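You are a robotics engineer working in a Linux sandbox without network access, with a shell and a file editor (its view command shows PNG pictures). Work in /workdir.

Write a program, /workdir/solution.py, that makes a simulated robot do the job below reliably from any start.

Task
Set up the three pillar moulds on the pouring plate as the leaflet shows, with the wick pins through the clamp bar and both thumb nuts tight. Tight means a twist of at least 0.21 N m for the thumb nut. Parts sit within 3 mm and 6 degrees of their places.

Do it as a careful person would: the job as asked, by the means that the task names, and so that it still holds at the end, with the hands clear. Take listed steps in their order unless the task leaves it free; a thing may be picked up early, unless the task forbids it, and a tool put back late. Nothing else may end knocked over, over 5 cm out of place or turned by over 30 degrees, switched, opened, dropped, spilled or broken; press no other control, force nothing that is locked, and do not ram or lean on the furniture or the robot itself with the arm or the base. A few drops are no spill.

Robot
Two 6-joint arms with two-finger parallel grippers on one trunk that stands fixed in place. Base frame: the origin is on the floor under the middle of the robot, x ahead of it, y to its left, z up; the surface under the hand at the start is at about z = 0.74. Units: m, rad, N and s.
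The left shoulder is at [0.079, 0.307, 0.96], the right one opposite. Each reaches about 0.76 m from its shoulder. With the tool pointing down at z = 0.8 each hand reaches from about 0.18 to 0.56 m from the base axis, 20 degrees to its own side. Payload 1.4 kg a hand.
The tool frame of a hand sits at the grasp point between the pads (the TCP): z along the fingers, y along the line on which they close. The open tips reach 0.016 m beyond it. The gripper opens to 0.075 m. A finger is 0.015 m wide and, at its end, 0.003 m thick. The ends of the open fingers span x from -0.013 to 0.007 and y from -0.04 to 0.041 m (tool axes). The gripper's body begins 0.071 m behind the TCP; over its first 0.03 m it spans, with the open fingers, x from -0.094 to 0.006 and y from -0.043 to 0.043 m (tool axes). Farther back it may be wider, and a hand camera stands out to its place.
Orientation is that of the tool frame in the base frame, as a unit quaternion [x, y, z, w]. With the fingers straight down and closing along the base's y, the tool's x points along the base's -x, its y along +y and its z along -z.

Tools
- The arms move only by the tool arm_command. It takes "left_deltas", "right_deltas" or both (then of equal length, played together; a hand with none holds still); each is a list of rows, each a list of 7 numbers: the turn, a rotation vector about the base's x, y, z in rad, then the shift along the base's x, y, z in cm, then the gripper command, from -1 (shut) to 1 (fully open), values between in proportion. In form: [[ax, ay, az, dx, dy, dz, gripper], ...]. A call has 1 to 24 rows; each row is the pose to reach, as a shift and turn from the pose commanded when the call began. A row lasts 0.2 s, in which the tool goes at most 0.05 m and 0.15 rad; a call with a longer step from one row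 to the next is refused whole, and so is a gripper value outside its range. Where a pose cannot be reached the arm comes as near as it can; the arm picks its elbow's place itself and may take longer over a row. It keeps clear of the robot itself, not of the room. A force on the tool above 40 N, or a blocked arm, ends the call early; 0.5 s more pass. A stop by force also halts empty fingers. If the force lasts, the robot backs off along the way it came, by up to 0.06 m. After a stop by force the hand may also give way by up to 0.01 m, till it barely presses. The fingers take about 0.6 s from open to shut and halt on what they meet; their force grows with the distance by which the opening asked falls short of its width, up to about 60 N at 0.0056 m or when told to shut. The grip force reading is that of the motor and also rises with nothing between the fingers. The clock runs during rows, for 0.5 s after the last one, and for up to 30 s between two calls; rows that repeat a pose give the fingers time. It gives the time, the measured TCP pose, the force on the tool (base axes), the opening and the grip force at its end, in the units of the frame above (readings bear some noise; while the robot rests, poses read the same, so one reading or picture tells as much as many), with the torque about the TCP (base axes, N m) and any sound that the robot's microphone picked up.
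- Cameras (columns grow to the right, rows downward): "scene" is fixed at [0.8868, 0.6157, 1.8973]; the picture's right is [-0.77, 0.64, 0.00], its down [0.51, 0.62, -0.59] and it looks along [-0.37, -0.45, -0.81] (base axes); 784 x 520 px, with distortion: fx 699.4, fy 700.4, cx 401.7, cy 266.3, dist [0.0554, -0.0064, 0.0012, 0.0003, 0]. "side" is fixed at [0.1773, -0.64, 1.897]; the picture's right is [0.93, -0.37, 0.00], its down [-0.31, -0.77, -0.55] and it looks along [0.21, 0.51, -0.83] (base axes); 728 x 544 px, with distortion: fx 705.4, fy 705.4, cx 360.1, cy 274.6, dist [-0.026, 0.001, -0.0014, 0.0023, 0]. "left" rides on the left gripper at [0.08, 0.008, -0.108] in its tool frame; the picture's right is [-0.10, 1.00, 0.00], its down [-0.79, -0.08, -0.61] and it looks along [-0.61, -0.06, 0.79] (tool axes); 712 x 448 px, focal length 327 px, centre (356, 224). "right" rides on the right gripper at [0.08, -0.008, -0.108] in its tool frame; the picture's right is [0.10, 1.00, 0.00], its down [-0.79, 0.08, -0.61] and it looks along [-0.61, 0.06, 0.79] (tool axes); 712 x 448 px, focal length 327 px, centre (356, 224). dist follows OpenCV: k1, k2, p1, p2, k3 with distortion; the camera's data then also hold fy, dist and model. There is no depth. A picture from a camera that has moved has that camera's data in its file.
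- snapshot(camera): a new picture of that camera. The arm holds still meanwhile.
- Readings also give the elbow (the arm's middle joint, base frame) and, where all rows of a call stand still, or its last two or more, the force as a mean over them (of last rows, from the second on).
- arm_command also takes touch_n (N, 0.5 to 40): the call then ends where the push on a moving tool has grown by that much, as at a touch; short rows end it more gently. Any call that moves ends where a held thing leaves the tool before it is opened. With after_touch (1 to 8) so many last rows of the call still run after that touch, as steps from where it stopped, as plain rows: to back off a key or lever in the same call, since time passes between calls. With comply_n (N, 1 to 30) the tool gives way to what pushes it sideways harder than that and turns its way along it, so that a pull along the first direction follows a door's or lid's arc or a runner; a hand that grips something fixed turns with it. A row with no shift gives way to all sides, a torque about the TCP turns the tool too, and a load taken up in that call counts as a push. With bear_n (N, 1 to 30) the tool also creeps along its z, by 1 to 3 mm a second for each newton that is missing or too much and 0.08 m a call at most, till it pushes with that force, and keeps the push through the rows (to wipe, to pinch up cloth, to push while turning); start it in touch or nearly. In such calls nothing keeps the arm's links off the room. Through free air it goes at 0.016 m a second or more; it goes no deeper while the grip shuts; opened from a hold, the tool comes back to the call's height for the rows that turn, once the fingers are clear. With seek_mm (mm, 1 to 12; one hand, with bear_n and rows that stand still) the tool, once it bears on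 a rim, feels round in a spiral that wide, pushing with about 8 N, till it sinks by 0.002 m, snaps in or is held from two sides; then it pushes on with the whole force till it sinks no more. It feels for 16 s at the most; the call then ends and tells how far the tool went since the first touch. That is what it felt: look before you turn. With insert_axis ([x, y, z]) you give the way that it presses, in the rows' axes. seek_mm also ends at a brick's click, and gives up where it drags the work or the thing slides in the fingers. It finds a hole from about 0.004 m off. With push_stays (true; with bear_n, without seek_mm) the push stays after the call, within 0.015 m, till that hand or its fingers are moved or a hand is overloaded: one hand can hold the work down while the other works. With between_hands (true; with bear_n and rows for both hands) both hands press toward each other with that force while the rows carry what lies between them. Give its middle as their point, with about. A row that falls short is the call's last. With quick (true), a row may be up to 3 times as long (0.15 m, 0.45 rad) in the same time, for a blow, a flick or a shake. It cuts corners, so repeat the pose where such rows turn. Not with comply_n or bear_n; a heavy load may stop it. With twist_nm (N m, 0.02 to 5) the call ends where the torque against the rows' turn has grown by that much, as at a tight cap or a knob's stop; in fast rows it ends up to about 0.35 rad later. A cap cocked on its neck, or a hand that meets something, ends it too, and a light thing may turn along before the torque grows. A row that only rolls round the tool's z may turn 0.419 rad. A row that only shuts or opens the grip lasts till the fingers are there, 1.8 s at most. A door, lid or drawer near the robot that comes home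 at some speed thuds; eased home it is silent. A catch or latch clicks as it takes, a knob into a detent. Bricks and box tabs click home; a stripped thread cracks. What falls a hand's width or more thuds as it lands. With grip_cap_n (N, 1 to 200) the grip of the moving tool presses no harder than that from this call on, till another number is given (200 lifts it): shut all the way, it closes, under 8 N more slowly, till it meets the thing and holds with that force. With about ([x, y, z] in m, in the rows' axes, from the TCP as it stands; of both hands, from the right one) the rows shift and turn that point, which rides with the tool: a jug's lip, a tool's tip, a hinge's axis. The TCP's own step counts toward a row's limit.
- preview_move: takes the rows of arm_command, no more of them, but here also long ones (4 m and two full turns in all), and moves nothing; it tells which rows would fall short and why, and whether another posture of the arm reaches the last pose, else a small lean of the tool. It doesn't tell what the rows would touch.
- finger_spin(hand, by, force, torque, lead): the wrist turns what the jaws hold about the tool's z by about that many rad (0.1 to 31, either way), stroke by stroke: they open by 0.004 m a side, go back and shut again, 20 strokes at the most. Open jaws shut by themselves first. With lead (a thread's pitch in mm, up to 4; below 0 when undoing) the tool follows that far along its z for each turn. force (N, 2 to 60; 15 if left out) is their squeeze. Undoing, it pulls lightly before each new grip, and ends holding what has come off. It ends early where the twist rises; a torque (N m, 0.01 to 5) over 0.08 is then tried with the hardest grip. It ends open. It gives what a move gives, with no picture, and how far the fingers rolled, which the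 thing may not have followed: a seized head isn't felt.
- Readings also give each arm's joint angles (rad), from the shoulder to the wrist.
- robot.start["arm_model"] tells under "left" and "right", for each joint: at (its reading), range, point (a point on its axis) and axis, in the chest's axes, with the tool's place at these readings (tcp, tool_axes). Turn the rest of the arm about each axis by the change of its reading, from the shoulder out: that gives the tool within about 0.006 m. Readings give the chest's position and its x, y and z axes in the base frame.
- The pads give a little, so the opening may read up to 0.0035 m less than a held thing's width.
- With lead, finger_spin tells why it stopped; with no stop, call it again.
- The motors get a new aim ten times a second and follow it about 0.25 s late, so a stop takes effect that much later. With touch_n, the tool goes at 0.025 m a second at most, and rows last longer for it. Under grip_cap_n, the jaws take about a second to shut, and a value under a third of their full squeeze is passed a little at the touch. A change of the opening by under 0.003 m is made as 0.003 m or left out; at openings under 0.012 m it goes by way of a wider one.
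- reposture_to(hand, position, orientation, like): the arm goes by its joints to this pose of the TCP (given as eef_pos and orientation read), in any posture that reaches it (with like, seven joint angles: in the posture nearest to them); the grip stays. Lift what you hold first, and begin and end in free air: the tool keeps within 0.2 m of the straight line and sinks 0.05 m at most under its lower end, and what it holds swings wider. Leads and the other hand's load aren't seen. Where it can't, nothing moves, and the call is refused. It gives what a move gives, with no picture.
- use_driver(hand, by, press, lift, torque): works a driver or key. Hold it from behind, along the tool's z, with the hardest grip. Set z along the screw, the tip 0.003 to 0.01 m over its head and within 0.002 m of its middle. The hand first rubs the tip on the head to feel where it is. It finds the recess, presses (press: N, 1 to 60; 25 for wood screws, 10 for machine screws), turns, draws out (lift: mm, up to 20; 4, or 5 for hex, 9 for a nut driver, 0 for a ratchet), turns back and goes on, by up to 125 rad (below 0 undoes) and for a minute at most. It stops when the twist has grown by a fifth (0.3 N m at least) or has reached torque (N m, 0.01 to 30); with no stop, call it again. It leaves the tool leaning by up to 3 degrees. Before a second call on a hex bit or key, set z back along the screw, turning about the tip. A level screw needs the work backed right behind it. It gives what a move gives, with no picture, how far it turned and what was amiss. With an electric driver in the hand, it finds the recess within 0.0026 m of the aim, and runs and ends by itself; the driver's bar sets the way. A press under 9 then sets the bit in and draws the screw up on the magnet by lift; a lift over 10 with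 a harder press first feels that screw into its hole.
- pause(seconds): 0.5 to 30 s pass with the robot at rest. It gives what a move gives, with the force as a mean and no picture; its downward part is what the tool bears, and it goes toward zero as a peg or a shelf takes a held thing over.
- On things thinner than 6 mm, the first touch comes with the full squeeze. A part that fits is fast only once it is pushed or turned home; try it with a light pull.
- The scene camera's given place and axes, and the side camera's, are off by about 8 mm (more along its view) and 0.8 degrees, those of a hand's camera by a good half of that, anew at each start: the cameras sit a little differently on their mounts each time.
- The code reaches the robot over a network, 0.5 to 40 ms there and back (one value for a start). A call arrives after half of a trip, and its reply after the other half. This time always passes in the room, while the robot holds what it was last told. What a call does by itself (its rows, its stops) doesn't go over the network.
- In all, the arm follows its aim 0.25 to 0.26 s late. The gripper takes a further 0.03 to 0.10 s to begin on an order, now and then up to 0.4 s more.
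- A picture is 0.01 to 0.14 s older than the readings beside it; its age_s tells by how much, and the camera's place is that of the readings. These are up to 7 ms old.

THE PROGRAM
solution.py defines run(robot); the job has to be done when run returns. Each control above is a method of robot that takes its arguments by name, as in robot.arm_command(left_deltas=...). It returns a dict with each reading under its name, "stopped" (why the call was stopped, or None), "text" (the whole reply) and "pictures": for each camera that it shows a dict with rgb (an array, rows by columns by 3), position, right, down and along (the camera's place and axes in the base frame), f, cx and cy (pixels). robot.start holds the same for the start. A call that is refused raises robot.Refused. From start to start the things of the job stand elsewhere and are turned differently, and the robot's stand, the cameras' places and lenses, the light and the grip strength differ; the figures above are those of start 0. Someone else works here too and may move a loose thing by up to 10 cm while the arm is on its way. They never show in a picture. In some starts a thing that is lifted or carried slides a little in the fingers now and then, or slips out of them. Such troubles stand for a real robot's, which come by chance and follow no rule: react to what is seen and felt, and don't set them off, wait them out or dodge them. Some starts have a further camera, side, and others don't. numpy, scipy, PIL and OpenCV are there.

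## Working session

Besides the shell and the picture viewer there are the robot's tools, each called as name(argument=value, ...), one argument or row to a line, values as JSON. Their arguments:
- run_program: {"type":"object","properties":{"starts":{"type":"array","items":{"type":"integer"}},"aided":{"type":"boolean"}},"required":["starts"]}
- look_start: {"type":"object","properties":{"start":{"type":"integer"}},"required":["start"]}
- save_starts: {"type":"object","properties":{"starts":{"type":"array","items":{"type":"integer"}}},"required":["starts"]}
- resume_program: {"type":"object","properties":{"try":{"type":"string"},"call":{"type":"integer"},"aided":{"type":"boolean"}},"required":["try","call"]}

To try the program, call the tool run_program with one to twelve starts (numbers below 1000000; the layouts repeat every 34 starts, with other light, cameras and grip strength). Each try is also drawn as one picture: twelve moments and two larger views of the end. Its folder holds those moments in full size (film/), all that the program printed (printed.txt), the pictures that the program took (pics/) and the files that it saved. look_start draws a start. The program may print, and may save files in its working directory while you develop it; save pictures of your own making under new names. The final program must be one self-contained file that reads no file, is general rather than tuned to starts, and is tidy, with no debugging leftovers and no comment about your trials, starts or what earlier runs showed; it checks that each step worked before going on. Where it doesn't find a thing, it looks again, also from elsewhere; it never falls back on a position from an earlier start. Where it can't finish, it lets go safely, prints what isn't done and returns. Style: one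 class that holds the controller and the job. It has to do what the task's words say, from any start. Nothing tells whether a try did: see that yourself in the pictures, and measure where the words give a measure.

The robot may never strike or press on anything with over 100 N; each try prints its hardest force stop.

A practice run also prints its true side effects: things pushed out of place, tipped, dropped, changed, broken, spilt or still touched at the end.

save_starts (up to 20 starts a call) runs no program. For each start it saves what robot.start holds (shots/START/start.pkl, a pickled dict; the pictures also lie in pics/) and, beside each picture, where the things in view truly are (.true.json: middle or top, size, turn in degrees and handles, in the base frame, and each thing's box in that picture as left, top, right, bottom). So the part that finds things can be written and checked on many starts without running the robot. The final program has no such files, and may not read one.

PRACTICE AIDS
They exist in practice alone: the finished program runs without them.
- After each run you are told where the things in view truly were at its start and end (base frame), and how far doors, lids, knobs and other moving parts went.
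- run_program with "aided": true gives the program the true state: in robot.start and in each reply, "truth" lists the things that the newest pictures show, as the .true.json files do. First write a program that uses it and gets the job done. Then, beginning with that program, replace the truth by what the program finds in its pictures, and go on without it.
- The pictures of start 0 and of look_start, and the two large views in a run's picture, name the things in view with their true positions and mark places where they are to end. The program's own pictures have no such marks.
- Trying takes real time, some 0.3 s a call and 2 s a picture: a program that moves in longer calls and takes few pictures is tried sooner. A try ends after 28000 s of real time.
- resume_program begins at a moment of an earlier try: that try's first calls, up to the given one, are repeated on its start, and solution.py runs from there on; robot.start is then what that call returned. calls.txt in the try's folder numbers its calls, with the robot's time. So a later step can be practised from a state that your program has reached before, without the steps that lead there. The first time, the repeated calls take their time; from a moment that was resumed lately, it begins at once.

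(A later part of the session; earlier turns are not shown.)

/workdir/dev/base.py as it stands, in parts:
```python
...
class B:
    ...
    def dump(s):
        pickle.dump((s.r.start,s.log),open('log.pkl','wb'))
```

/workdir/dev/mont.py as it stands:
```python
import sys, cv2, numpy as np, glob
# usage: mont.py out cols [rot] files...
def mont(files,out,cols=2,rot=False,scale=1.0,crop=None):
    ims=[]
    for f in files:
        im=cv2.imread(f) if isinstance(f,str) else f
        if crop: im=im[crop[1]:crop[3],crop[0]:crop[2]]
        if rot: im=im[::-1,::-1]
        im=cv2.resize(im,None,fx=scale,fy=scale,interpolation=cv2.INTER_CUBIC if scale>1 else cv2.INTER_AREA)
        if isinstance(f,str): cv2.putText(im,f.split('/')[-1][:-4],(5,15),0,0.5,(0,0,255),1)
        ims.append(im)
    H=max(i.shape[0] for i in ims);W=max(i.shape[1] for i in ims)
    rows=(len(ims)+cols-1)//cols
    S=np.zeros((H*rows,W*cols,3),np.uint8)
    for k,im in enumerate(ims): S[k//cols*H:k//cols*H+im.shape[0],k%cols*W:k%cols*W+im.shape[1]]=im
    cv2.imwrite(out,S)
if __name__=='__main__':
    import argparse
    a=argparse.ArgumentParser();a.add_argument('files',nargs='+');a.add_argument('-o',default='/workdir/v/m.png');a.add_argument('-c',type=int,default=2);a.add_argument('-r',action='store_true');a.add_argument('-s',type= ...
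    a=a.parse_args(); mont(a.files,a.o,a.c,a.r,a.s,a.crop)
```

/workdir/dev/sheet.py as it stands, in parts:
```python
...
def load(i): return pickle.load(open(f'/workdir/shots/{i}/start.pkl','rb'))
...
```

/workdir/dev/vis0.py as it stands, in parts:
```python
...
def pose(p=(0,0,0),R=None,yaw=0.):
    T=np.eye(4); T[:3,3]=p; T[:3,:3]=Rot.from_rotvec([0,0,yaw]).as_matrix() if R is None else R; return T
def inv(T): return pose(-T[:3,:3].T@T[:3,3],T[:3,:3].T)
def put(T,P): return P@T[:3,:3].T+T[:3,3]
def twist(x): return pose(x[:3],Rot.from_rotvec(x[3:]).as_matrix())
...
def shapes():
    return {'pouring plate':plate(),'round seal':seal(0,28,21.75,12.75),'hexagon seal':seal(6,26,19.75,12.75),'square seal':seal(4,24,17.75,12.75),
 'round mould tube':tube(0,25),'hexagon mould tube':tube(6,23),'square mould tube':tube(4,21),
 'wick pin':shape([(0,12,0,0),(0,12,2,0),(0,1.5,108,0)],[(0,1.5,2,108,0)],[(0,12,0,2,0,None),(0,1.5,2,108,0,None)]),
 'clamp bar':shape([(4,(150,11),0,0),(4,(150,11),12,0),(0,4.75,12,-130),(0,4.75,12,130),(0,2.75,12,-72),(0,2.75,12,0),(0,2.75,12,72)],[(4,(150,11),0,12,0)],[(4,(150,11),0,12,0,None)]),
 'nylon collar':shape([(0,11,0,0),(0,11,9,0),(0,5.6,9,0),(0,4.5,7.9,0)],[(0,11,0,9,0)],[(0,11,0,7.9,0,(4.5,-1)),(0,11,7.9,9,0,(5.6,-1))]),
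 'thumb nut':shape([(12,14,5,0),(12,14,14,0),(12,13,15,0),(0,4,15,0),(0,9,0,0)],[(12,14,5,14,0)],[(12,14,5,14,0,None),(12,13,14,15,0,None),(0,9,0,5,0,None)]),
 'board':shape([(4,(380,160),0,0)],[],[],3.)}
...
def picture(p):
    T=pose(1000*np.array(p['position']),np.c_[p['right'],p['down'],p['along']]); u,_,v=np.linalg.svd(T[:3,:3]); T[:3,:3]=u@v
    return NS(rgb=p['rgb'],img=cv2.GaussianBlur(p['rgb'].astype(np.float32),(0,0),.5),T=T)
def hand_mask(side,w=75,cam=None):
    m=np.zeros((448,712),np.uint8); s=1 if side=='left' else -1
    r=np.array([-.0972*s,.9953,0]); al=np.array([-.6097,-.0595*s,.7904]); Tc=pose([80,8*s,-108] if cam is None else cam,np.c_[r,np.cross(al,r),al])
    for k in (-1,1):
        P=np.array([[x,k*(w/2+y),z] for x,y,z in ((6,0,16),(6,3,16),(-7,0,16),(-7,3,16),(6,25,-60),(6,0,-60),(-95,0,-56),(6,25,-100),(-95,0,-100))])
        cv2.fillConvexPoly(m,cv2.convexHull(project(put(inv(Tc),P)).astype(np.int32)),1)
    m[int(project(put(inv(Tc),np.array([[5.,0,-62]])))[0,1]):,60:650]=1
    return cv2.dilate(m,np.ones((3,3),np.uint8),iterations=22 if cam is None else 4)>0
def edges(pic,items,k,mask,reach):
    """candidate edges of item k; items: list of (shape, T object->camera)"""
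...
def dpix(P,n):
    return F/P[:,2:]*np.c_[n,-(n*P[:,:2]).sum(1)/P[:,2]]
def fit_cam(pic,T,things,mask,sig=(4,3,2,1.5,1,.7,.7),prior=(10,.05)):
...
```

View /workdir/v/m.png

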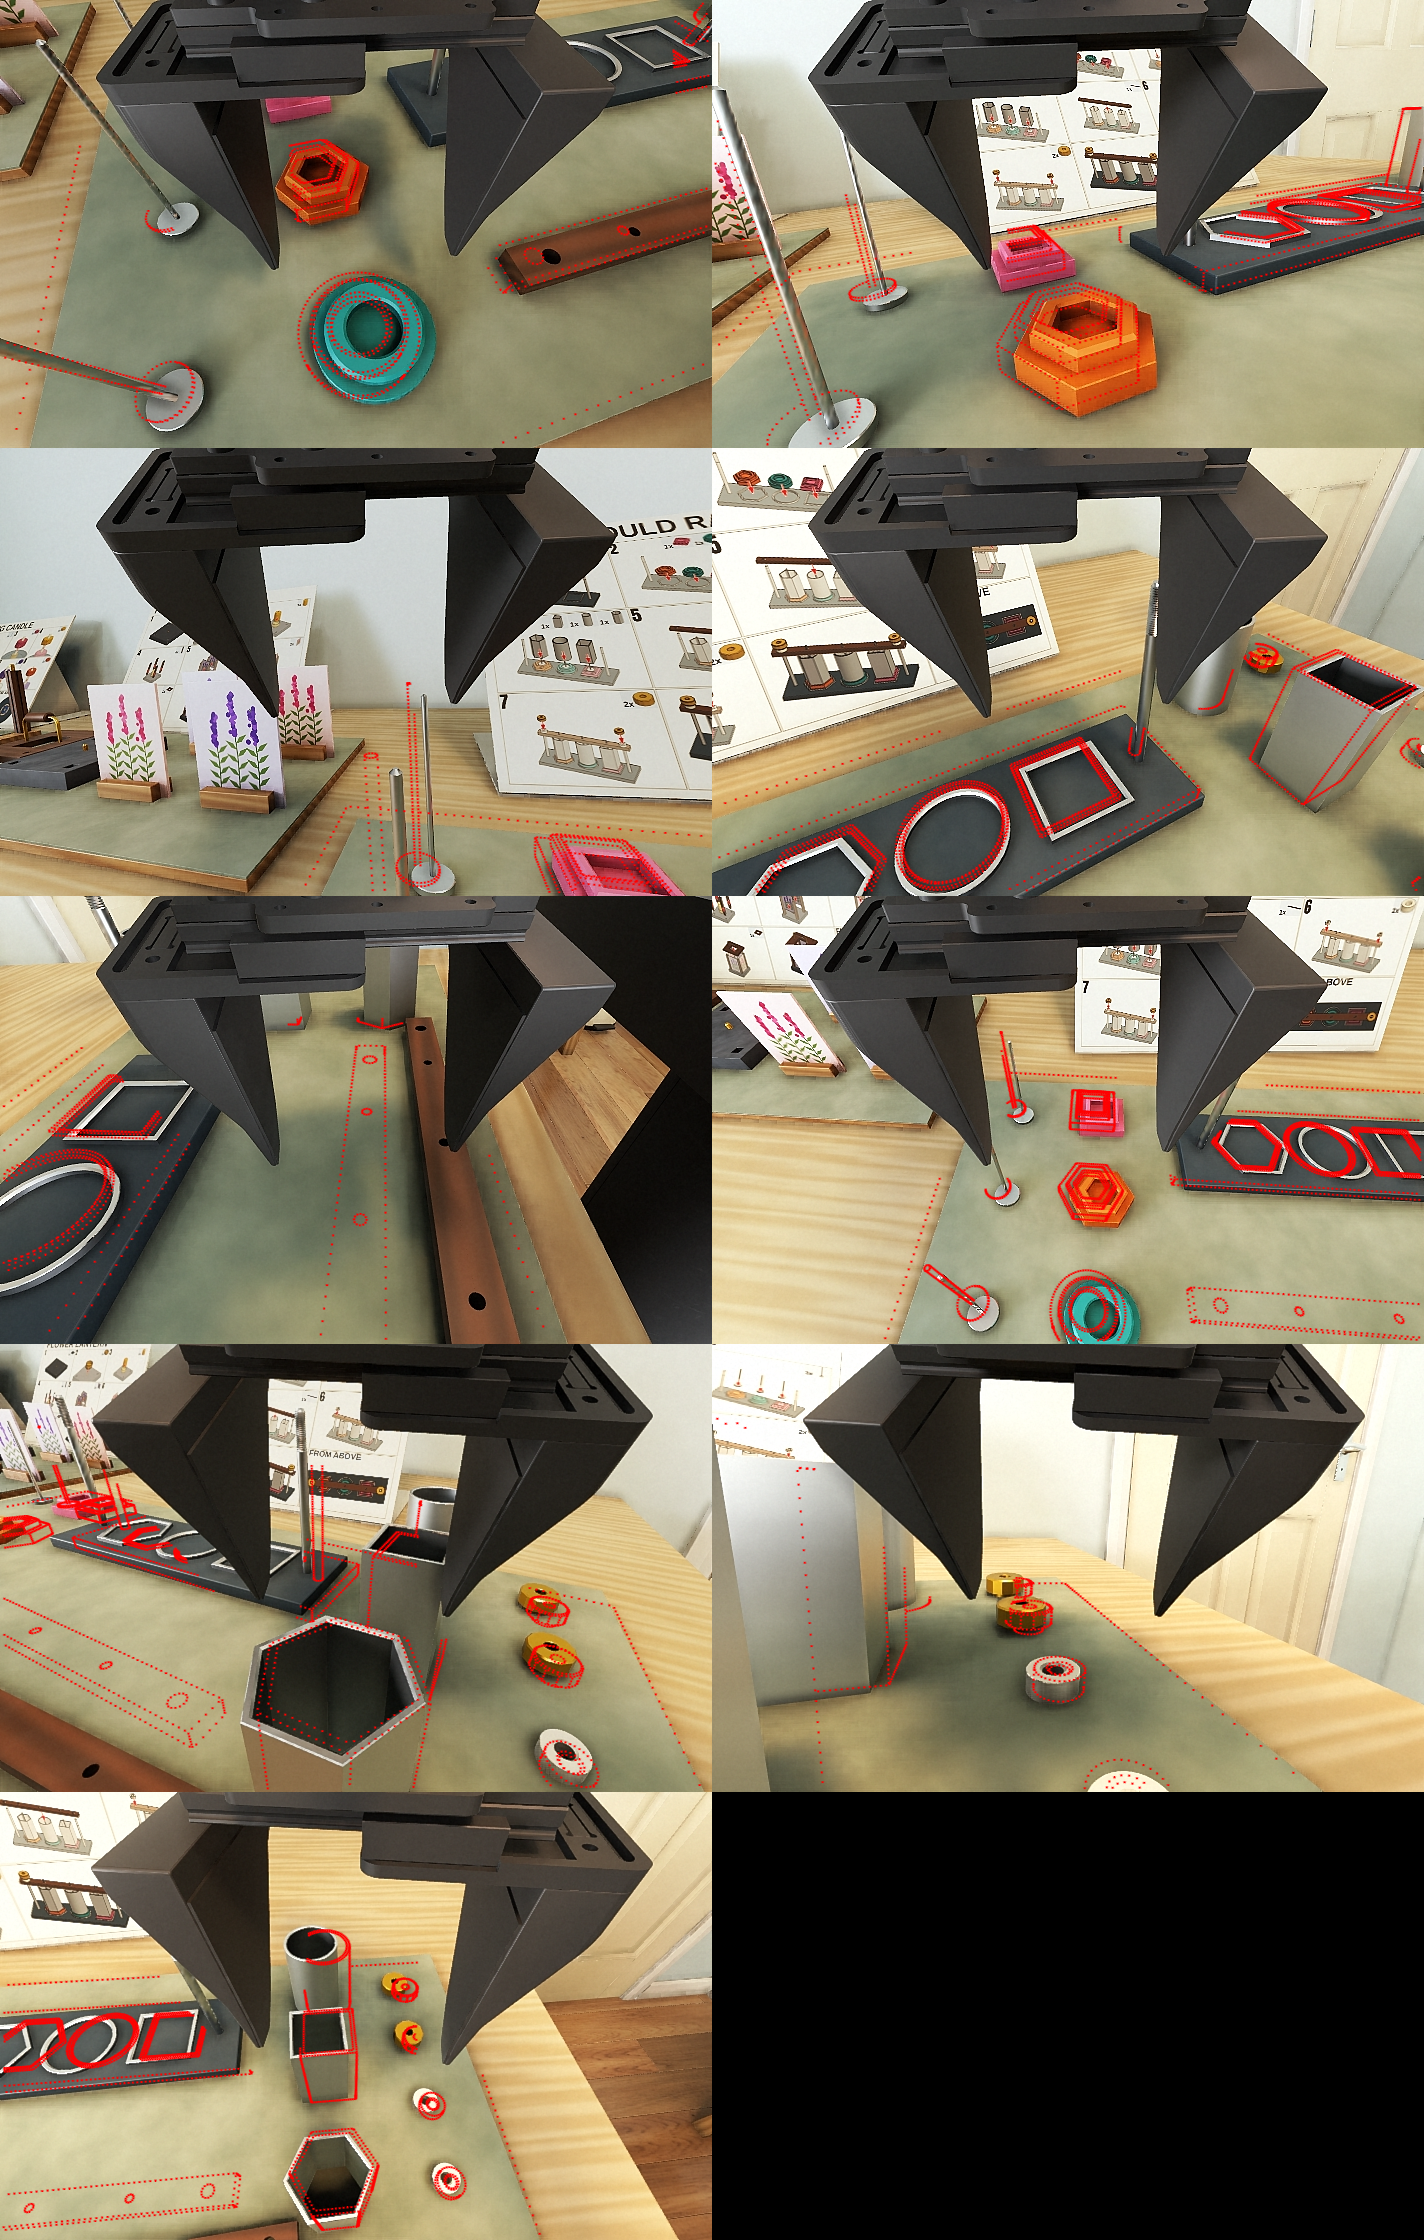

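```bash
cd /workdir; cat >> dev/vis0.py <<'EOF'
def oriented(pic,blur):
    gx=cv2.Sobel(pic.img,cv2.CV_32F,1,0,ksize=3)/8; gy=cv2.Sobel(pic.img,cv2.CV_32F,0,1,ksize=3)/8
    xx,xy,yy=(gx*gx).sum(2),(gx*gy).sum(2),(gy*gy).sum(2); tot=xx+yy; out=[]
    for k in range(8):
        a=k*np.pi/4
        out.append(cv2.GaussianBlur(((xx-yy)*np.cos(a)+2*xy*np.sin(a))/(tot+10**2),(0,0),blur))
    return np.array(out)
def coarse(pic,T,things,mask,R=36,top=4):
    items=[(s,inv(T)@W) for s,W in things]; es=[edges(pic,items,k,mask,1) for k in range(len(items))]
    uv=np.vstack([e.uv for e in es]).round().astype(int); n=np.vstack([e.n for e in es]); w=np.concatenate([e.w for e in es])
    O=np.pad(oriented(pic,2.5)*~mask,((0,0),(R,R),(R,R))); b=np.round(np.arctan2(n[:,1],n[:,0])*8/np.pi).astype(int)%8
    S=np.zeros((2*R+1,2*R+1),np.float32)
    for (u,v),k,ww in zip(uv,b,w): S+=ww*O[k,v:v+2*R+1,u:u+2*R+1]
    pk=np.argwhere(S==cv2.dilate(S,np.ones((7,7)))); pk=pk[np.argsort(-S[pk[:,0],pk[:,1]])][:top]
    return [T@twist(np.array([0,0,0,(v-R)/F,-(u-R)/F,0])/1.15) for v,u in pk]
EOF
cat > dev/t2.py <<'EOF'
import sys; sys.path.insert(0,'/workdir/dev')
from vis0 import *
from mont import mont
import time
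LAY={'pouring plate':[(0,0)],'board':[(0,-60)],'round seal':[(-230,-160)],'hexagon seal':[(-230,-60)],'square seal':[(-230,40)],'wick pin':[(-320,-160),(-320,-60),(-320,40)],
'hexagon mould tube':[(230,-160)],'square mould tube':[(230,-60)],'round mould tube':[(230,40)],'nylon collar':[(320,-160),(320,-95)],'thumb nut':[(320,-25),(320,45)],'clamp bar':[(0,-150)]}
def layout(truth):
    A=[];B=[]
    for n,L in LAY.items():
        if n in('board','clamp bar','wick pin','nylon collar','thumb nut'): continue
        for t in truth:
            if t['name']==n: A.append(complex(*L[0])); B.append(1000*complex(*t['centre'][:2]))
    A=np.array(A);B=np.array(B); r=((B-B.mean())*np.conj(A-A.mean())).sum(); r/=abs(r); c=B.mean()-r*A.mean()
    P=pose([c.real,c.imag,751],yaw=np.angle(r))
    return [(n,P@pose([*x,0])) for n,L in LAY.items() for x in L]
if __name__=='__main__':
    s0,log=pickle.load(open('/workdir/runs/008_start21/log.pkl','rb'))
    SH=shapes(); W=layout(s0['truth'])
    out=[];k=0;last={}
    for i,(h,p,R,r) in enumerate(log):
        if p is not None: last[h]=(p,R,r); continue
        Wk=[(n,T) for n,T in W if k<17 or n!='clamp bar']; things=[(SH[n],T) for n,T in Wk]
        pic=picture(r['pictures'][h]); m=hand_mask(h); t0=time.time()
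        res=[fit_cam(pic,T,things,m,sig=(6,4,3,2,1.5,1)) for T in coarse(pic,pic.T,things,m,top=3)]
        T,sc,es,H=max(res,key=lambda r:r[1]); d=inv(pic.T)@T
        print(k,h,np.round([r[1] for r in res],2),d[:3,3],np.degrees(Rot.from_matrix(d[:3,:3]).as_rotvec()),round(time.time()-t0,1),flush=True)
        out.append(dict(k=k,h=h,T=T,W=Wk,pic=pic,sc=sc,last=last[h])); k+=1
    pickle.dump(out,open('/workdir/dev/fit8.pkl','wb'))
EOF
export OMP_NUM_THREADS=1; python3 dev/t2.py
```

```text
0 left [0.72 0.27 0.23] [ 2.04 -3.4   1.69] [-1.6   1.49  0.89] 0.7
1 left [0.72 0.38] [ 2.64 -1.82  0.  ] [-1.59  1.31  1.02] 0.7
2 left [0.75 0.35 0.34] [ 4.35  0.48 -1.98] [-0.84  1.15  1.39] 1.3
3 left [0.72 0.28 0.3 ] [ 2.28 -3.65  1.84] [-1.59  1.23  0.83] 0.9
4 left [0.71 0.41 0.4 ] [ 3.   -1.39 -0.7 ] [-1.42  0.66  0.92] 0.8
5 left [0.72 0.54 0.49] [ 2.85  1.04 -0.94] [-0.99  1.02  1.38] 1.0
6 left [0.69 0.37 0.37] [ 2.6  -2.13 -0.19] [-1.36  1.    0.42] 0.5
7 left [0.69 0.39 0.39] [ 2.24  0.92 -1.11] [-0.97  1.02  1.04] 0.5
8 left [0.7  0.41 0.4 ] [ 4.71 -0.83 -0.86] [-1.84  0.59  0.15] 0.7
9 left [0.67 0.53 0.44] [5.31 6.31 2.06] [0.2  0.89 0.02] 1.4
10 left [0.7  0.41 0.4 ] [ 4.76  0.21 -2.73] [-1.83  0.92  0.27] 1.3
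11 left [0.7  0.27 0.26] [-1.2  -1.9  -0.12] [-1.68  1.43  0.98] 3.1
12 left [0.69 0.46 0.44] [-0.11 -1.16 -0.99] [-2.17  0.97  0.56] 2.8
13 left [0.63 0.26 0.23] [  0.4  -10.3    5.29] [-3.91  0.69  0.84] 1.7
14 left [0.62 0.3  0.28] [ 1.61 -8.3   4.01] [-3.89 -0.53  0.47] 1.4
15 left [0.65 0.3  0.25] [ 6.16 -7.89  2.85] [-2.79 -0.57 -0.15] 1.5
16 left [0.62 0.36 0.38] [ 7.67 -6.77  0.75] [-3.11 -1.4  -0.77] 1.1
17 left [0.7  0.38 0.25] [-1.24 -1.98  0.87] [-1.6   0.92  0.46] 0.9
18 left [0.73 0.49 0.42] [0.19 0.8  1.14] [-1.26  1.22  1.13] 1.2
19 left [0.62 0.43 0.34] [ 4.5  -0.22  5.38] [-1.07 -0.16  0.56] 0.9
20 left [0.67 0.38 0.38] [0.06 2.69 3.41] [0.01 1.62 1.34] 0.6
21 left [0.73 0.79 0.74] [-1.07 -1.23  5.38] [0.9  0.52 1.89] 0.3
22 left [0.75 0.34 0.64] [ 0.25 -1.86  0.35] [-1.85  1.14  0.62] 1.1
23 left [0.7  0.32 0.26] [-2.73 -3.93  1.45] [-2.03  1.37  0.79] 1.9
24 left [0.71 0.36 0.25] [ 0.7  -5.46  0.42] [-2.27  1.01  0.73] 1.6
25 left [0.74 0.26 0.3 ] [ 2.96 -5.39  0.98] [-2.06  1.12  0.79] 1.8
26 left [0.7  0.51 0.31] [-0.59  2.21  2.31] [-0.2   1.55  1.42] 1.2
27 left [0.72 0.32 0.27] [ 6.75  1.1  -2.47] [-1.47 -0.86 -0.69] 1.1
28 left [0.74 0.32 0.33] [ 2.63 -3.79  0.  ] [-1.2   1.67  1.09] 1.5
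29 right [0.71 0.44 0.36] [-0.02  4.28  6.88] [ 1.55 -2.08  1.84] 1.0
30 right [0.71 0.71 0.56] [-1.    1.58  6.47] [ 1.7  -1.61  1.62] 1.6
31 right [0.67 0.29 0.31] [-0.48  1.85  6.37] [ 1.81 -1.45  1.81] 1.3
32 right [0.69 0.3  0.26] [-0.53  0.82  6.59] [ 1.6  -1.17  2.22] 0.4
33 right [0.64 0.21 0.18] [0.65 3.83 6.74] [ 1.06 -1.25  2.16] 0.7
34 right [0.43 0.68 0.32] [1.73 3.44 8.57] [ 1.65 -1.84  1.28] 0.7
35 right [0.42 0.68 0.27] [0.76 1.11 9.42] [ 1.37 -1.51  1.05] 0.8
36 right [0.66 0.13 0.18] [2.43 5.21 7.07] [ 1.6  -1.67  1.85] 0.8
37 right [0.62 0.62 0.58] [1.71 3.31 8.61] [ 1.76 -1.75  1.44] 0.7
38 right [0.69 0.47 0.35] [0.29 1.23 9.95] [ 1.41 -1.68  0.96] 1.1
39 right [0.71 0.31 0.37] [0.62 3.23 7.11] [ 1.61 -1.66  1.82] 1.7
40 right [0.7  0.38 0.35] [2.17 4.89 7.3 ] [ 1.37 -2.16  1.45] 1.4
41 right [0.7  0.33 0.38] [ 0.37 -0.93  3.38] [ 1.52 -1.35  2.8 ] 0.9
```

```bash
cd /workdir; cat > dev/t3.py <<'EOF'
import sys; sys.path.insert(0,'/workdir/dev')
from vis0 import *
D=pickle.load(open('/workdir/dev/fit8.pkl','rb')); SH=shapes()
acc={}
for d in D:
    things=[(SH[n],T) for n,T in d['W']]; m=hand_mask(d['h'])
    d['T'],sc,es,H=fit_cam(d['pic'],d['T'],things,m,sig=(1,.7,.7),prior=(10,.05)); d['sc']=sc
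    items=[(s,inv(d['T'])@W) for s,W in things]
    for k,(n,W) in enumerate(d['W']):
        e=edges(d['pic'],items,k,m,5); T=items[k][1]
        if not len(e.E): continue
        P=put(T,e.E[:,:3]); Dp=dpix(P,e.n)@T[:3,:3]
        for g in np.unique(e.G):
            i=(e.G==g)&(P[:,2]<(200 if n!='board' else 500))
            if not i.any(): continue
            sh=SH[n]; cx=sh.rings[g][3] if g<100 else sh.walls[g-100][4]
            rad=e.E[i,:2]-[cx,0]
            if g<100: t=e.E[i,3:5]; out=np.c_[t[:,1],-t[:,0]]; out*=np.sign((out*rad).sum(1))[:,None]
            else: out=rad/np.linalg.norm(rad,axis=1)[:,None]
            J=np.c_[(Dp[i,:2]*out).sum(1),Dp[i,2],Dp[i,0]]
            acc.setdefault((n,g),[]).append((J,e.d[i],e.s[i],e.w[i]))
pickle.dump(D,open('/workdir/dev/fit8.pkl','wb'))
print('mean score',np.mean([d['sc'] for d in D]))
for (n,g),L in acc.items():
    J,dd,s,w=[np.concatenate(x) for x in zip(*L)]; x=np.zeros(3)
    for sig in (1.2,1,.8,.6,.5,.5,.5,.5,.5,.5):
        r=dd-(J@x)[:,None]; q=s**2/(s**2+144)*np.exp(-.5*(r/sig)**2)*(s>4); t=q.sum(1); r=(q*r).sum(1)/np.maximum(t,1e-9); ww=w*t/(t+.3)
        H=J.T@(J*ww[:,None])+np.eye(3)*3; x+=np.linalg.solve(H,J.T@(ww*r)-3*x)
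    sh=SH[n]; desc=sh.rings[g] if g<100 else ('wall',)+sh.walls[g-100]
    print(f"{n:20s} {str(desc):34s} da,dz,dx {x}  +- {np.sqrt(np.diag(np.linalg.inv(H)))}  N {len(w)} in {ww.sum()/w.sum():.2f} str {np.median((q*s).sum(1)[t>.1]/t[t>.1]) if (t>.1).any() else 0:.0f}")
EOF
export OMP_NUM_THREADS=1; python3 dev/t3.py
```

```text
mean score 0.6273497594060127
board                (4, (380, 160), 0, 0)              da,dz,dx [-0.01 -0.14 -0.  ]  +- [0.04 0.04 0.04]  N 2546 in 0.63 str 27
round seal           (0, 28, 0, 0)                      da,dz,dx [-0.14  0.62 -0.04]  +- [0.07 0.22 0.07]  N 111 in 0.71 str 53
round seal           (0, 28, 12, 0)                     da,dz,dx [-0.03 -0.38 -0.  ]  +- [0.03 0.07 0.04]  N 285 in 0.71 str 59
round seal           (0, 21.75, 12, 0)                  da,dz,dx [0.29 0.04 0.01]  +- [0.07 0.15 0.06]  N 114 in 0.68 str 45
round seal           (0, 21.75, 18.5, 0)                da,dz,dx [ 0.35 -0.02  0.02]  +- [0.03 0.06 0.05]  N 241 in 0.70 str 57
round seal           (0, 20.25, 20, 0)                  da,dz,dx [0.21 0.12 0.04]  +- [0.04 0.07 0.05]  N 224 in 0.69 str 50
round seal           (0, 14.25, 20, 0)                  da,dz,dx [-0.62  0.13  0.04]  +- [0.04 0.08 0.06]  N 162 in 0.68 str 60
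round seal           (0, 12.75, 18.5, 0)                da,dz,dx [-0.3   0.29  0.05]  +- [0.04 0.08 0.06]  N 149 in 0.70 str 101
round seal           (0, 12.75, 12, 0)                  da,dz,dx [-0.24  0.25  0.01]  +- [0.11 0.19 0.09]  N 84 in 0.59 str 25
round seal           ('wall', 0, 28, 0, 12, 0)          da,dz,dx [-0.1  -0.   -0.08]  +- [0.08 0.58 0.1 ]  N 42 in 0.68 str 47
round seal           ('wall', 0, 21.75, 12, 18.5, 0)    da,dz,dx [0.24 0.   0.01]  +- [0.11 0.58 0.13]  N 21 in 0.70 str 57
hexagon seal         (6, 26, 0, 0)                      da,dz,dx [ 0.13  0.98 -0.01]  +- [0.07 0.11 0.07]  N 186 in 0.69 str 43
hexagon seal         (6, 26, 12, 0)                     da,dz,dx [ 0.02 -0.34  0.05]  +- [0.03 0.05 0.04]  N 402 in 0.67 str 60
hexagon seal         (6, 19.75, 12, 0)                  da,dz,dx [ 0.39  0.03 -0.04]  +- [0.07 0.11 0.06]  N 172 in 0.61 str 40
hexagon seal         (6, 19.75, 18.5, 0)                da,dz,dx [ 0.44 -0.04  0.03]  +- [0.03 0.05 0.04]  N 349 in 0.66 str 55
hexagon seal         (6, 18.25, 20, 0)                  da,dz,dx [0.28 0.01 0.06]  +- [0.03 0.04 0.05]  N 353 in 0.64 str 40
hexagon seal         (6, 14.25, 20, 0)                  da,dz,dx [-0.54  0.03  0.09]  +- [0.03 0.05 0.04]  N 294 in 0.65 str 51
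hexagon seal         (6, 12.75, 18.5, 0)                da,dz,dx [-0.29  0.26  0.07]  +- [0.03 0.05 0.05]  N 255 in 0.70 str 91
hexagon seal         ('wall', 6, 26, 0, 12, 0)          da,dz,dx [ 0.04 -0.   -0.04]  +- [0.06 0.58 0.05]  N 113 in 0.70 str 52
hexagon seal         ('wall', 6, 19.75, 12, 18.5, 0)    da,dz,dx [ 0.39  0.   -0.01]  +- [0.08 0.58 0.06]  N 67 in 0.64 str 50
wick pin             (0, 12, 0, 0)                      da,dz,dx [-0.14  0.51 -0.07]  +- [0.06 0.12 0.07]  N 192 in 0.54 str 29
wick pin             (0, 12, 2, 0)                      da,dz,dx [ 0.5  -0.23 -0.26]  +- [0.04 0.09 0.06]  N 338 in 0.37 str 26
wick pin             ('wall', 0, 1.5, 2, 108, 0)        da,dz,dx [ 0.04 -0.    0.03]  +- [0.01 0.58 0.01]  N 1357 in 0.66 str 74
clamp bar            (4, (150, 11), 0, 0)               da,dz,dx [ 0.    0.02 -0.  ]  +- [0.14 0.23 0.2 ]  N 94 in 0.74 str 68
clamp bar            (4, (150, 11), 12, 0)              da,dz,dx [ 0.02 -0.    0.03]  +- [0.06 0.09 0.19]  N 163 in 0.75 str 55
clamp bar            (0, 4.75, 12, -130)                da,dz,dx [-0.2   0.02  0.01]  +- [0.1  0.19 0.2 ]  N 42 in 0.76 str 92
clamp bar            (0, 2.75, 12, -72)                 da,dz,dx [ 0.26 -0.18 -0.18]  +- [0.45 0.4  0.48]  N 30 in 0.21 str 79
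clamp bar            ('wall', 4, (150, 11), 0, 12, 0)   da,dz,dx [ 0.01 -0.    0.01]  +- [0.4  0.58 0.41]  N 36 in 0.63 str 51
wick pin             (0, 1.5, 108, 0)                   da,dz,dx [-0.21 -0.03 -0.3 ]  +- [0.09 0.04 0.13]  N 106 in 0.41 str 34
pouring plate        (4, (150, 45), 0, 0)               da,dz,dx [-0.42 -0.09 -0.6 ]  +- [0.1  0.13 0.13]  N 357 in 0.57 str 76
pouring plate        (4, (150, 45), 12, 0)              da,dz,dx [-0.25 -0.35 -0.12]  +- [0.03 0.04 0.08]  N 724 in 0.51 str 37
pouring plate        (6, 29.75, 12, -72)                da,dz,dx [-0.04  0.47 -0.37]  +- [0.12 0.14 0.1 ]  N 214 in 0.38 str 33
pouring plate        (6, 29.75, 15, -72)                da,dz,dx [ 0.07 -0.33 -0.73]  +- [0.05 0.05 0.07]  N 448 in 0.40 str 100
pouring plate        (6, 27.95, 15, -72)                da,dz,dx [-0.18 -0.36 -0.34]  +- [0.04 0.05 0.05]  N 421 in 0.45 str 45
pouring plate        (6, 26.75, 13.8, -72)              da,dz,dx [-0.02  0.11 -0.05]  +- [0.04 0.05 0.05]  N 386 in 0.50 str 71
pouring plate        (6, 26.75, 12, -72)                da,dz,dx [-0.16 -0.09 -0.43]  +- [0.07 0.11 0.06]  N 230 in 0.45 str 85
pouring plate        (0, 31.75, 15, 0)                  da,dz,dx [-0.12 -0.68 -0.38]  +- [0.03 0.04 0.04]  N 461 in 0.62 str 174
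pouring plate        (0, 29.95, 15, 0)                  da,dz,dx [0.23 0.54 0.27]  +- [0.03 0.04 0.05]  N 436 in 0.54 str 163
pouring plate        ('wall', 4, (150, 45), 0, 12, 0)   da,dz,dx [-1.04  0.   -0.18]  +- [0.12 0.58 0.13]  N 75 in 0.47 str 37
hexagon seal         (6, 12.75, 12, 0)                  da,dz,dx [-0.16 -0.01  0.15]  +- [0.1  0.14 0.09]  N 102 in 0.65 str 31
square seal          (4, 24, 0, 0)                      da,dz,dx [-0.11  0.84 -0.06]  +- [0.11 0.11 0.11]  N 189 in 0.71 str 65
square seal          (4, 24, 12, 0)                     da,dz,dx [ 0.05 -0.18  0.1 ]  +- [0.03 0.05 0.05]  N 408 in 0.71 str 61
square seal          (4, 17.75, 12, 0)                  da,dz,dx [ 0.26  0.   -0.13]  +- [0.13 0.13 0.12]  N 178 in 0.62 str 30
square seal          (4, 17.75, 18.5, 0)                da,dz,dx [ 0.37 -0.08  0.09]  +- [0.04 0.06 0.05]  N 295 in 0.70 str 60
square seal          (4, 16.25, 20, 0)                  da,dz,dx [0.32 0.15 0.14]  +- [0.04 0.05 0.06]  N 318 in 0.65 str 34
square seal          (4, 14.25, 20, 0)                  da,dz,dx [-0.6   0.11  0.12]  +- [0.05 0.06 0.06]  N 285 in 0.64 str 52
square seal          (4, 12.75, 18.5, 0)                da,dz,dx [-0.26  0.27  0.15]  +- [0.05 0.07 0.06]  N 205 in 0.70 str 108
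square seal          (4, 12.75, 12, 0)                  da,dz,dx [-0.23  0.12  0.2 ]  +- [0.11 0.15 0.1 ]  N 77 in 0.69 str 41
square seal          ('wall', 4, 24, 0, 12, 0)          da,dz,dx [ 0.11 -0.    0.04]  +- [0.07 0.58 0.06]  N 82 in 0.67 str 37
square seal          ('wall', 4, 17.75, 12, 18.5, 0)    da,dz,dx [ 0.54 -0.    0.06]  +- [0.1  0.58 0.08]  N 47 in 0.63 str 34
pouring plate        (0, 31.75, 12, 0)                  da,dz,dx [-0.4   0.6  -0.28]  +- [0.06 0.1  0.06]  N 226 in 0.56 str 115
pouring plate        (0, 4, 12, -130)                   da,dz,dx [-0.25  0.33  0.38]  +- [0.14 0.22 0.21]  N 33 in 0.48 str 20
pouring plate        ('wall', 0, 4, 12, 118, -130)      da,dz,dx [-0.02  0.   -0.03]  +- [0.02 0.58 0.03]  N 305 in 0.64 str 49
pouring plate        ('wall', 0, 4, 118, 140, -130)     da,dz,dx [-0.04  0.    0.01]  +- [0.03 0.58 0.03]  N 75 in 0.69 str 49
clamp bar            (0, 2.75, 12, 72)                  da,dz,dx [0.18 0.1  0.11]  +- [0.42 0.51 0.5 ]  N 12 in 0.16 str 34
pouring plate        (0, 28.75, 13.8, 0)                da,dz,dx [-0.29 -0.35 -0.39]  +- [0.03 0.05 0.05]  N 404 in 0.53 str 79
pouring plate        (0, 28.75, 12, 0)                  da,dz,dx [-0.38  0.61 -0.07]  +- [0.05 0.08 0.05]  N 249 in 0.62 str 142
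pouring plate        (4, 27.75, 12, 72)                 da,dz,dx [-0.37  0.6  -0.1 ]  +- [0.13 0.15 0.14]  N 231 in 0.41 str 127
pouring plate        (4, 27.75, 15, 72)                 da,dz,dx [ 0.07 -0.11  0.08]  +- [0.05 0.07 0.1 ]  N 344 in 0.44 str 37
pouring plate        (4, 25.95, 15, 72)                 da,dz,dx [-0.35 -0.19  0.65]  +- [0.05 0.06 0.08]  N 315 in 0.58 str 131
pouring plate        (4, 24.75, 13.8, 72)               da,dz,dx [-0.01 -0.54  0.97]  +- [0.05 0.06 0.09]  N 301 in 0.56 str 156
pouring plate        (4, 24.75, 12, 72)                 da,dz,dx [0.08 0.31 0.11]  +- [0.13 0.17 0.16]  N 128 in 0.45 str 22
pouring plate        (0, 4, 12, 130)                    da,dz,dx [-0.36  0.04 -0.72]  +- [0.28 0.27 0.33]  N 26 in 0.38 str 15
pouring plate        ('wall', 0, 4, 12, 118, 130)       da,dz,dx [-0.07  0.    0.08]  +- [0.03 0.58 0.04]  N 360 in 0.59 str 65
pouring plate        ('wall', 0, 4, 118, 140, 130)      da,dz,dx [-0.07  0.   -0.25]  +- [0.1  0.58 0.15]  N 34 in 0.68 str 88
round mould tube     (0, 25, 85, 0)                     da,dz,dx [0.07 0.16 0.01]  +- [0.03 0.05 0.04]  N 195 in 0.62 str 61
round mould tube     (0, 22.5, 85, 0)                   da,dz,dx [-0.07 -0.05  0.02]  +- [0.03 0.04 0.04]  N 196 in 0.67 str 185
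round mould tube     ('wall', 0, 25, 0, 85, 0)          da,dz,dx [-0.02 -0.   -0.03]  +- [0.04 0.58 0.04]  N 134 in 0.68 str 46
square mould tube    (4, 21, 85, 0)                     da,dz,dx [ 0.02  0.06 -0.03]  +- [0.03 0.03 0.04]  N 479 in 0.66 str 94
square mould tube    (4, 18.5, 85, 0)                   da,dz,dx [-0.   -0.33  0.  ]  +- [0.03 0.04 0.04]  N 435 in 0.63 str 162
square mould tube    ('wall', 4, 21, 0, 85, 0)          da,dz,dx [ 0.05 -0.   -0.02]  +- [0.02 0.58 0.02]  N 673 in 0.62 str 28
square mould tube    (4, 21, 0, 0)                      da,dz,dx [-0.18 -0.11  0.07]  +- [0.15 0.15 0.12]  N 169 in 0.62 str 27
hexagon mould tube   (6, 23, 0, 0)                      da,dz,dx [0.13 0.11 0.05]  +- [0.16 0.4  0.24]  N 24 in 0.57 str 31
hexagon mould tube   ('wall', 6, 23, 0, 85, 0)          da,dz,dx [ 0.03 -0.   -0.03]  +- [0.03 0.58 0.04]  N 249 in 0.63 str 34
pouring plate        (0, 2.9, 142.5, -130)              da,dz,dx [ 0.05 -0.03  0.09]  +- [0.07 0.05 0.09]  N 43 in 0.65 str 71
hexagon mould tube   (6, 23, 85, 0)                     da,dz,dx [-0.01  0.28 -0.02]  +- [0.02 0.04 0.04]  N 268 in 0.66 str 88
hexagon mould tube   (6, 20.5, 85, 0)                   da,dz,dx [-0.01 -0.28 -0.01]  +- [0.02 0.04 0.03]  N 238 in 0.66 str 147
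nylon collar         (0, 11, 0, 0)                      da,dz,dx [-0.01  0.21  0.09]  +- [0.07 0.16 0.08]  N 121 in 0.58 str 21
nylon collar         (0, 11, 9, 0)                      da,dz,dx [ 0.03 -0.07  0.1 ]  +- [0.04 0.06 0.05]  N 237 in 0.74 str 137
nylon collar         (0, 5.6, 9, 0)                     da,dz,dx [-0.15  0.31  0.09]  +- [0.06 0.1  0.09]  N 115 in 0.60 str 57
nylon collar         (0, 4.5, 7.9, 0)                   da,dz,dx [-0.08  0.3   0.08]  +- [0.06 0.11 0.08]  N 97 in 0.75 str 173
nylon collar         ('wall', 0, 11, 0, 9, 0)           da,dz,dx [0.   0.   0.06]  +- [0.08 0.58 0.09]  N 52 in 0.68 str 109
thumb nut            (12, 14, 14, 0)                    da,dz,dx [0.46 0.07 0.08]  +- [0.05 0.08 0.07]  N 230 in 0.62 str 68
thumb nut            (12, 13, 15, 0)                    da,dz,dx [0.57 0.29 0.04]  +- [0.05 0.08 0.07]  N 233 in 0.59 str 49
thumb nut            ('wall', 12, 14, 5, 14, 0)         da,dz,dx [ 0.05  0.   -0.09]  +- [0.08 0.58 0.08]  N 206 in 0.22 str 32
thumb nut            (12, 14, 5, 0)                     da,dz,dx [ 0.6  -0.85  0.06]  +- [0.1  0.16 0.1 ]  N 127 in 0.58 str 21
thumb nut            (0, 4, 15, 0)                      da,dz,dx [0.34 0.   0.04]  +- [0.08 0.11 0.1 ]  N 93 in 0.73 str 132
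thumb nut            (0, 9, 0, 0)                       da,dz,dx [ 0.28 -0.06 -0.24]  +- [0.4  0.31 0.37]  N 41 in 0.41 str 33
round mould tube     (0, 25, 0, 0)                      da,dz,dx [ 0.02  0.14 -0.14]  +- [0.16 0.24 0.18]  N 55 in 0.71 str 57
pouring plate        (0, 2.9, 142.5, 130)               da,dz,dx [ 0.18  0.54 -0.29]  +- [0.19 0.2  0.35]  N 17 in 0.65 str 74
```

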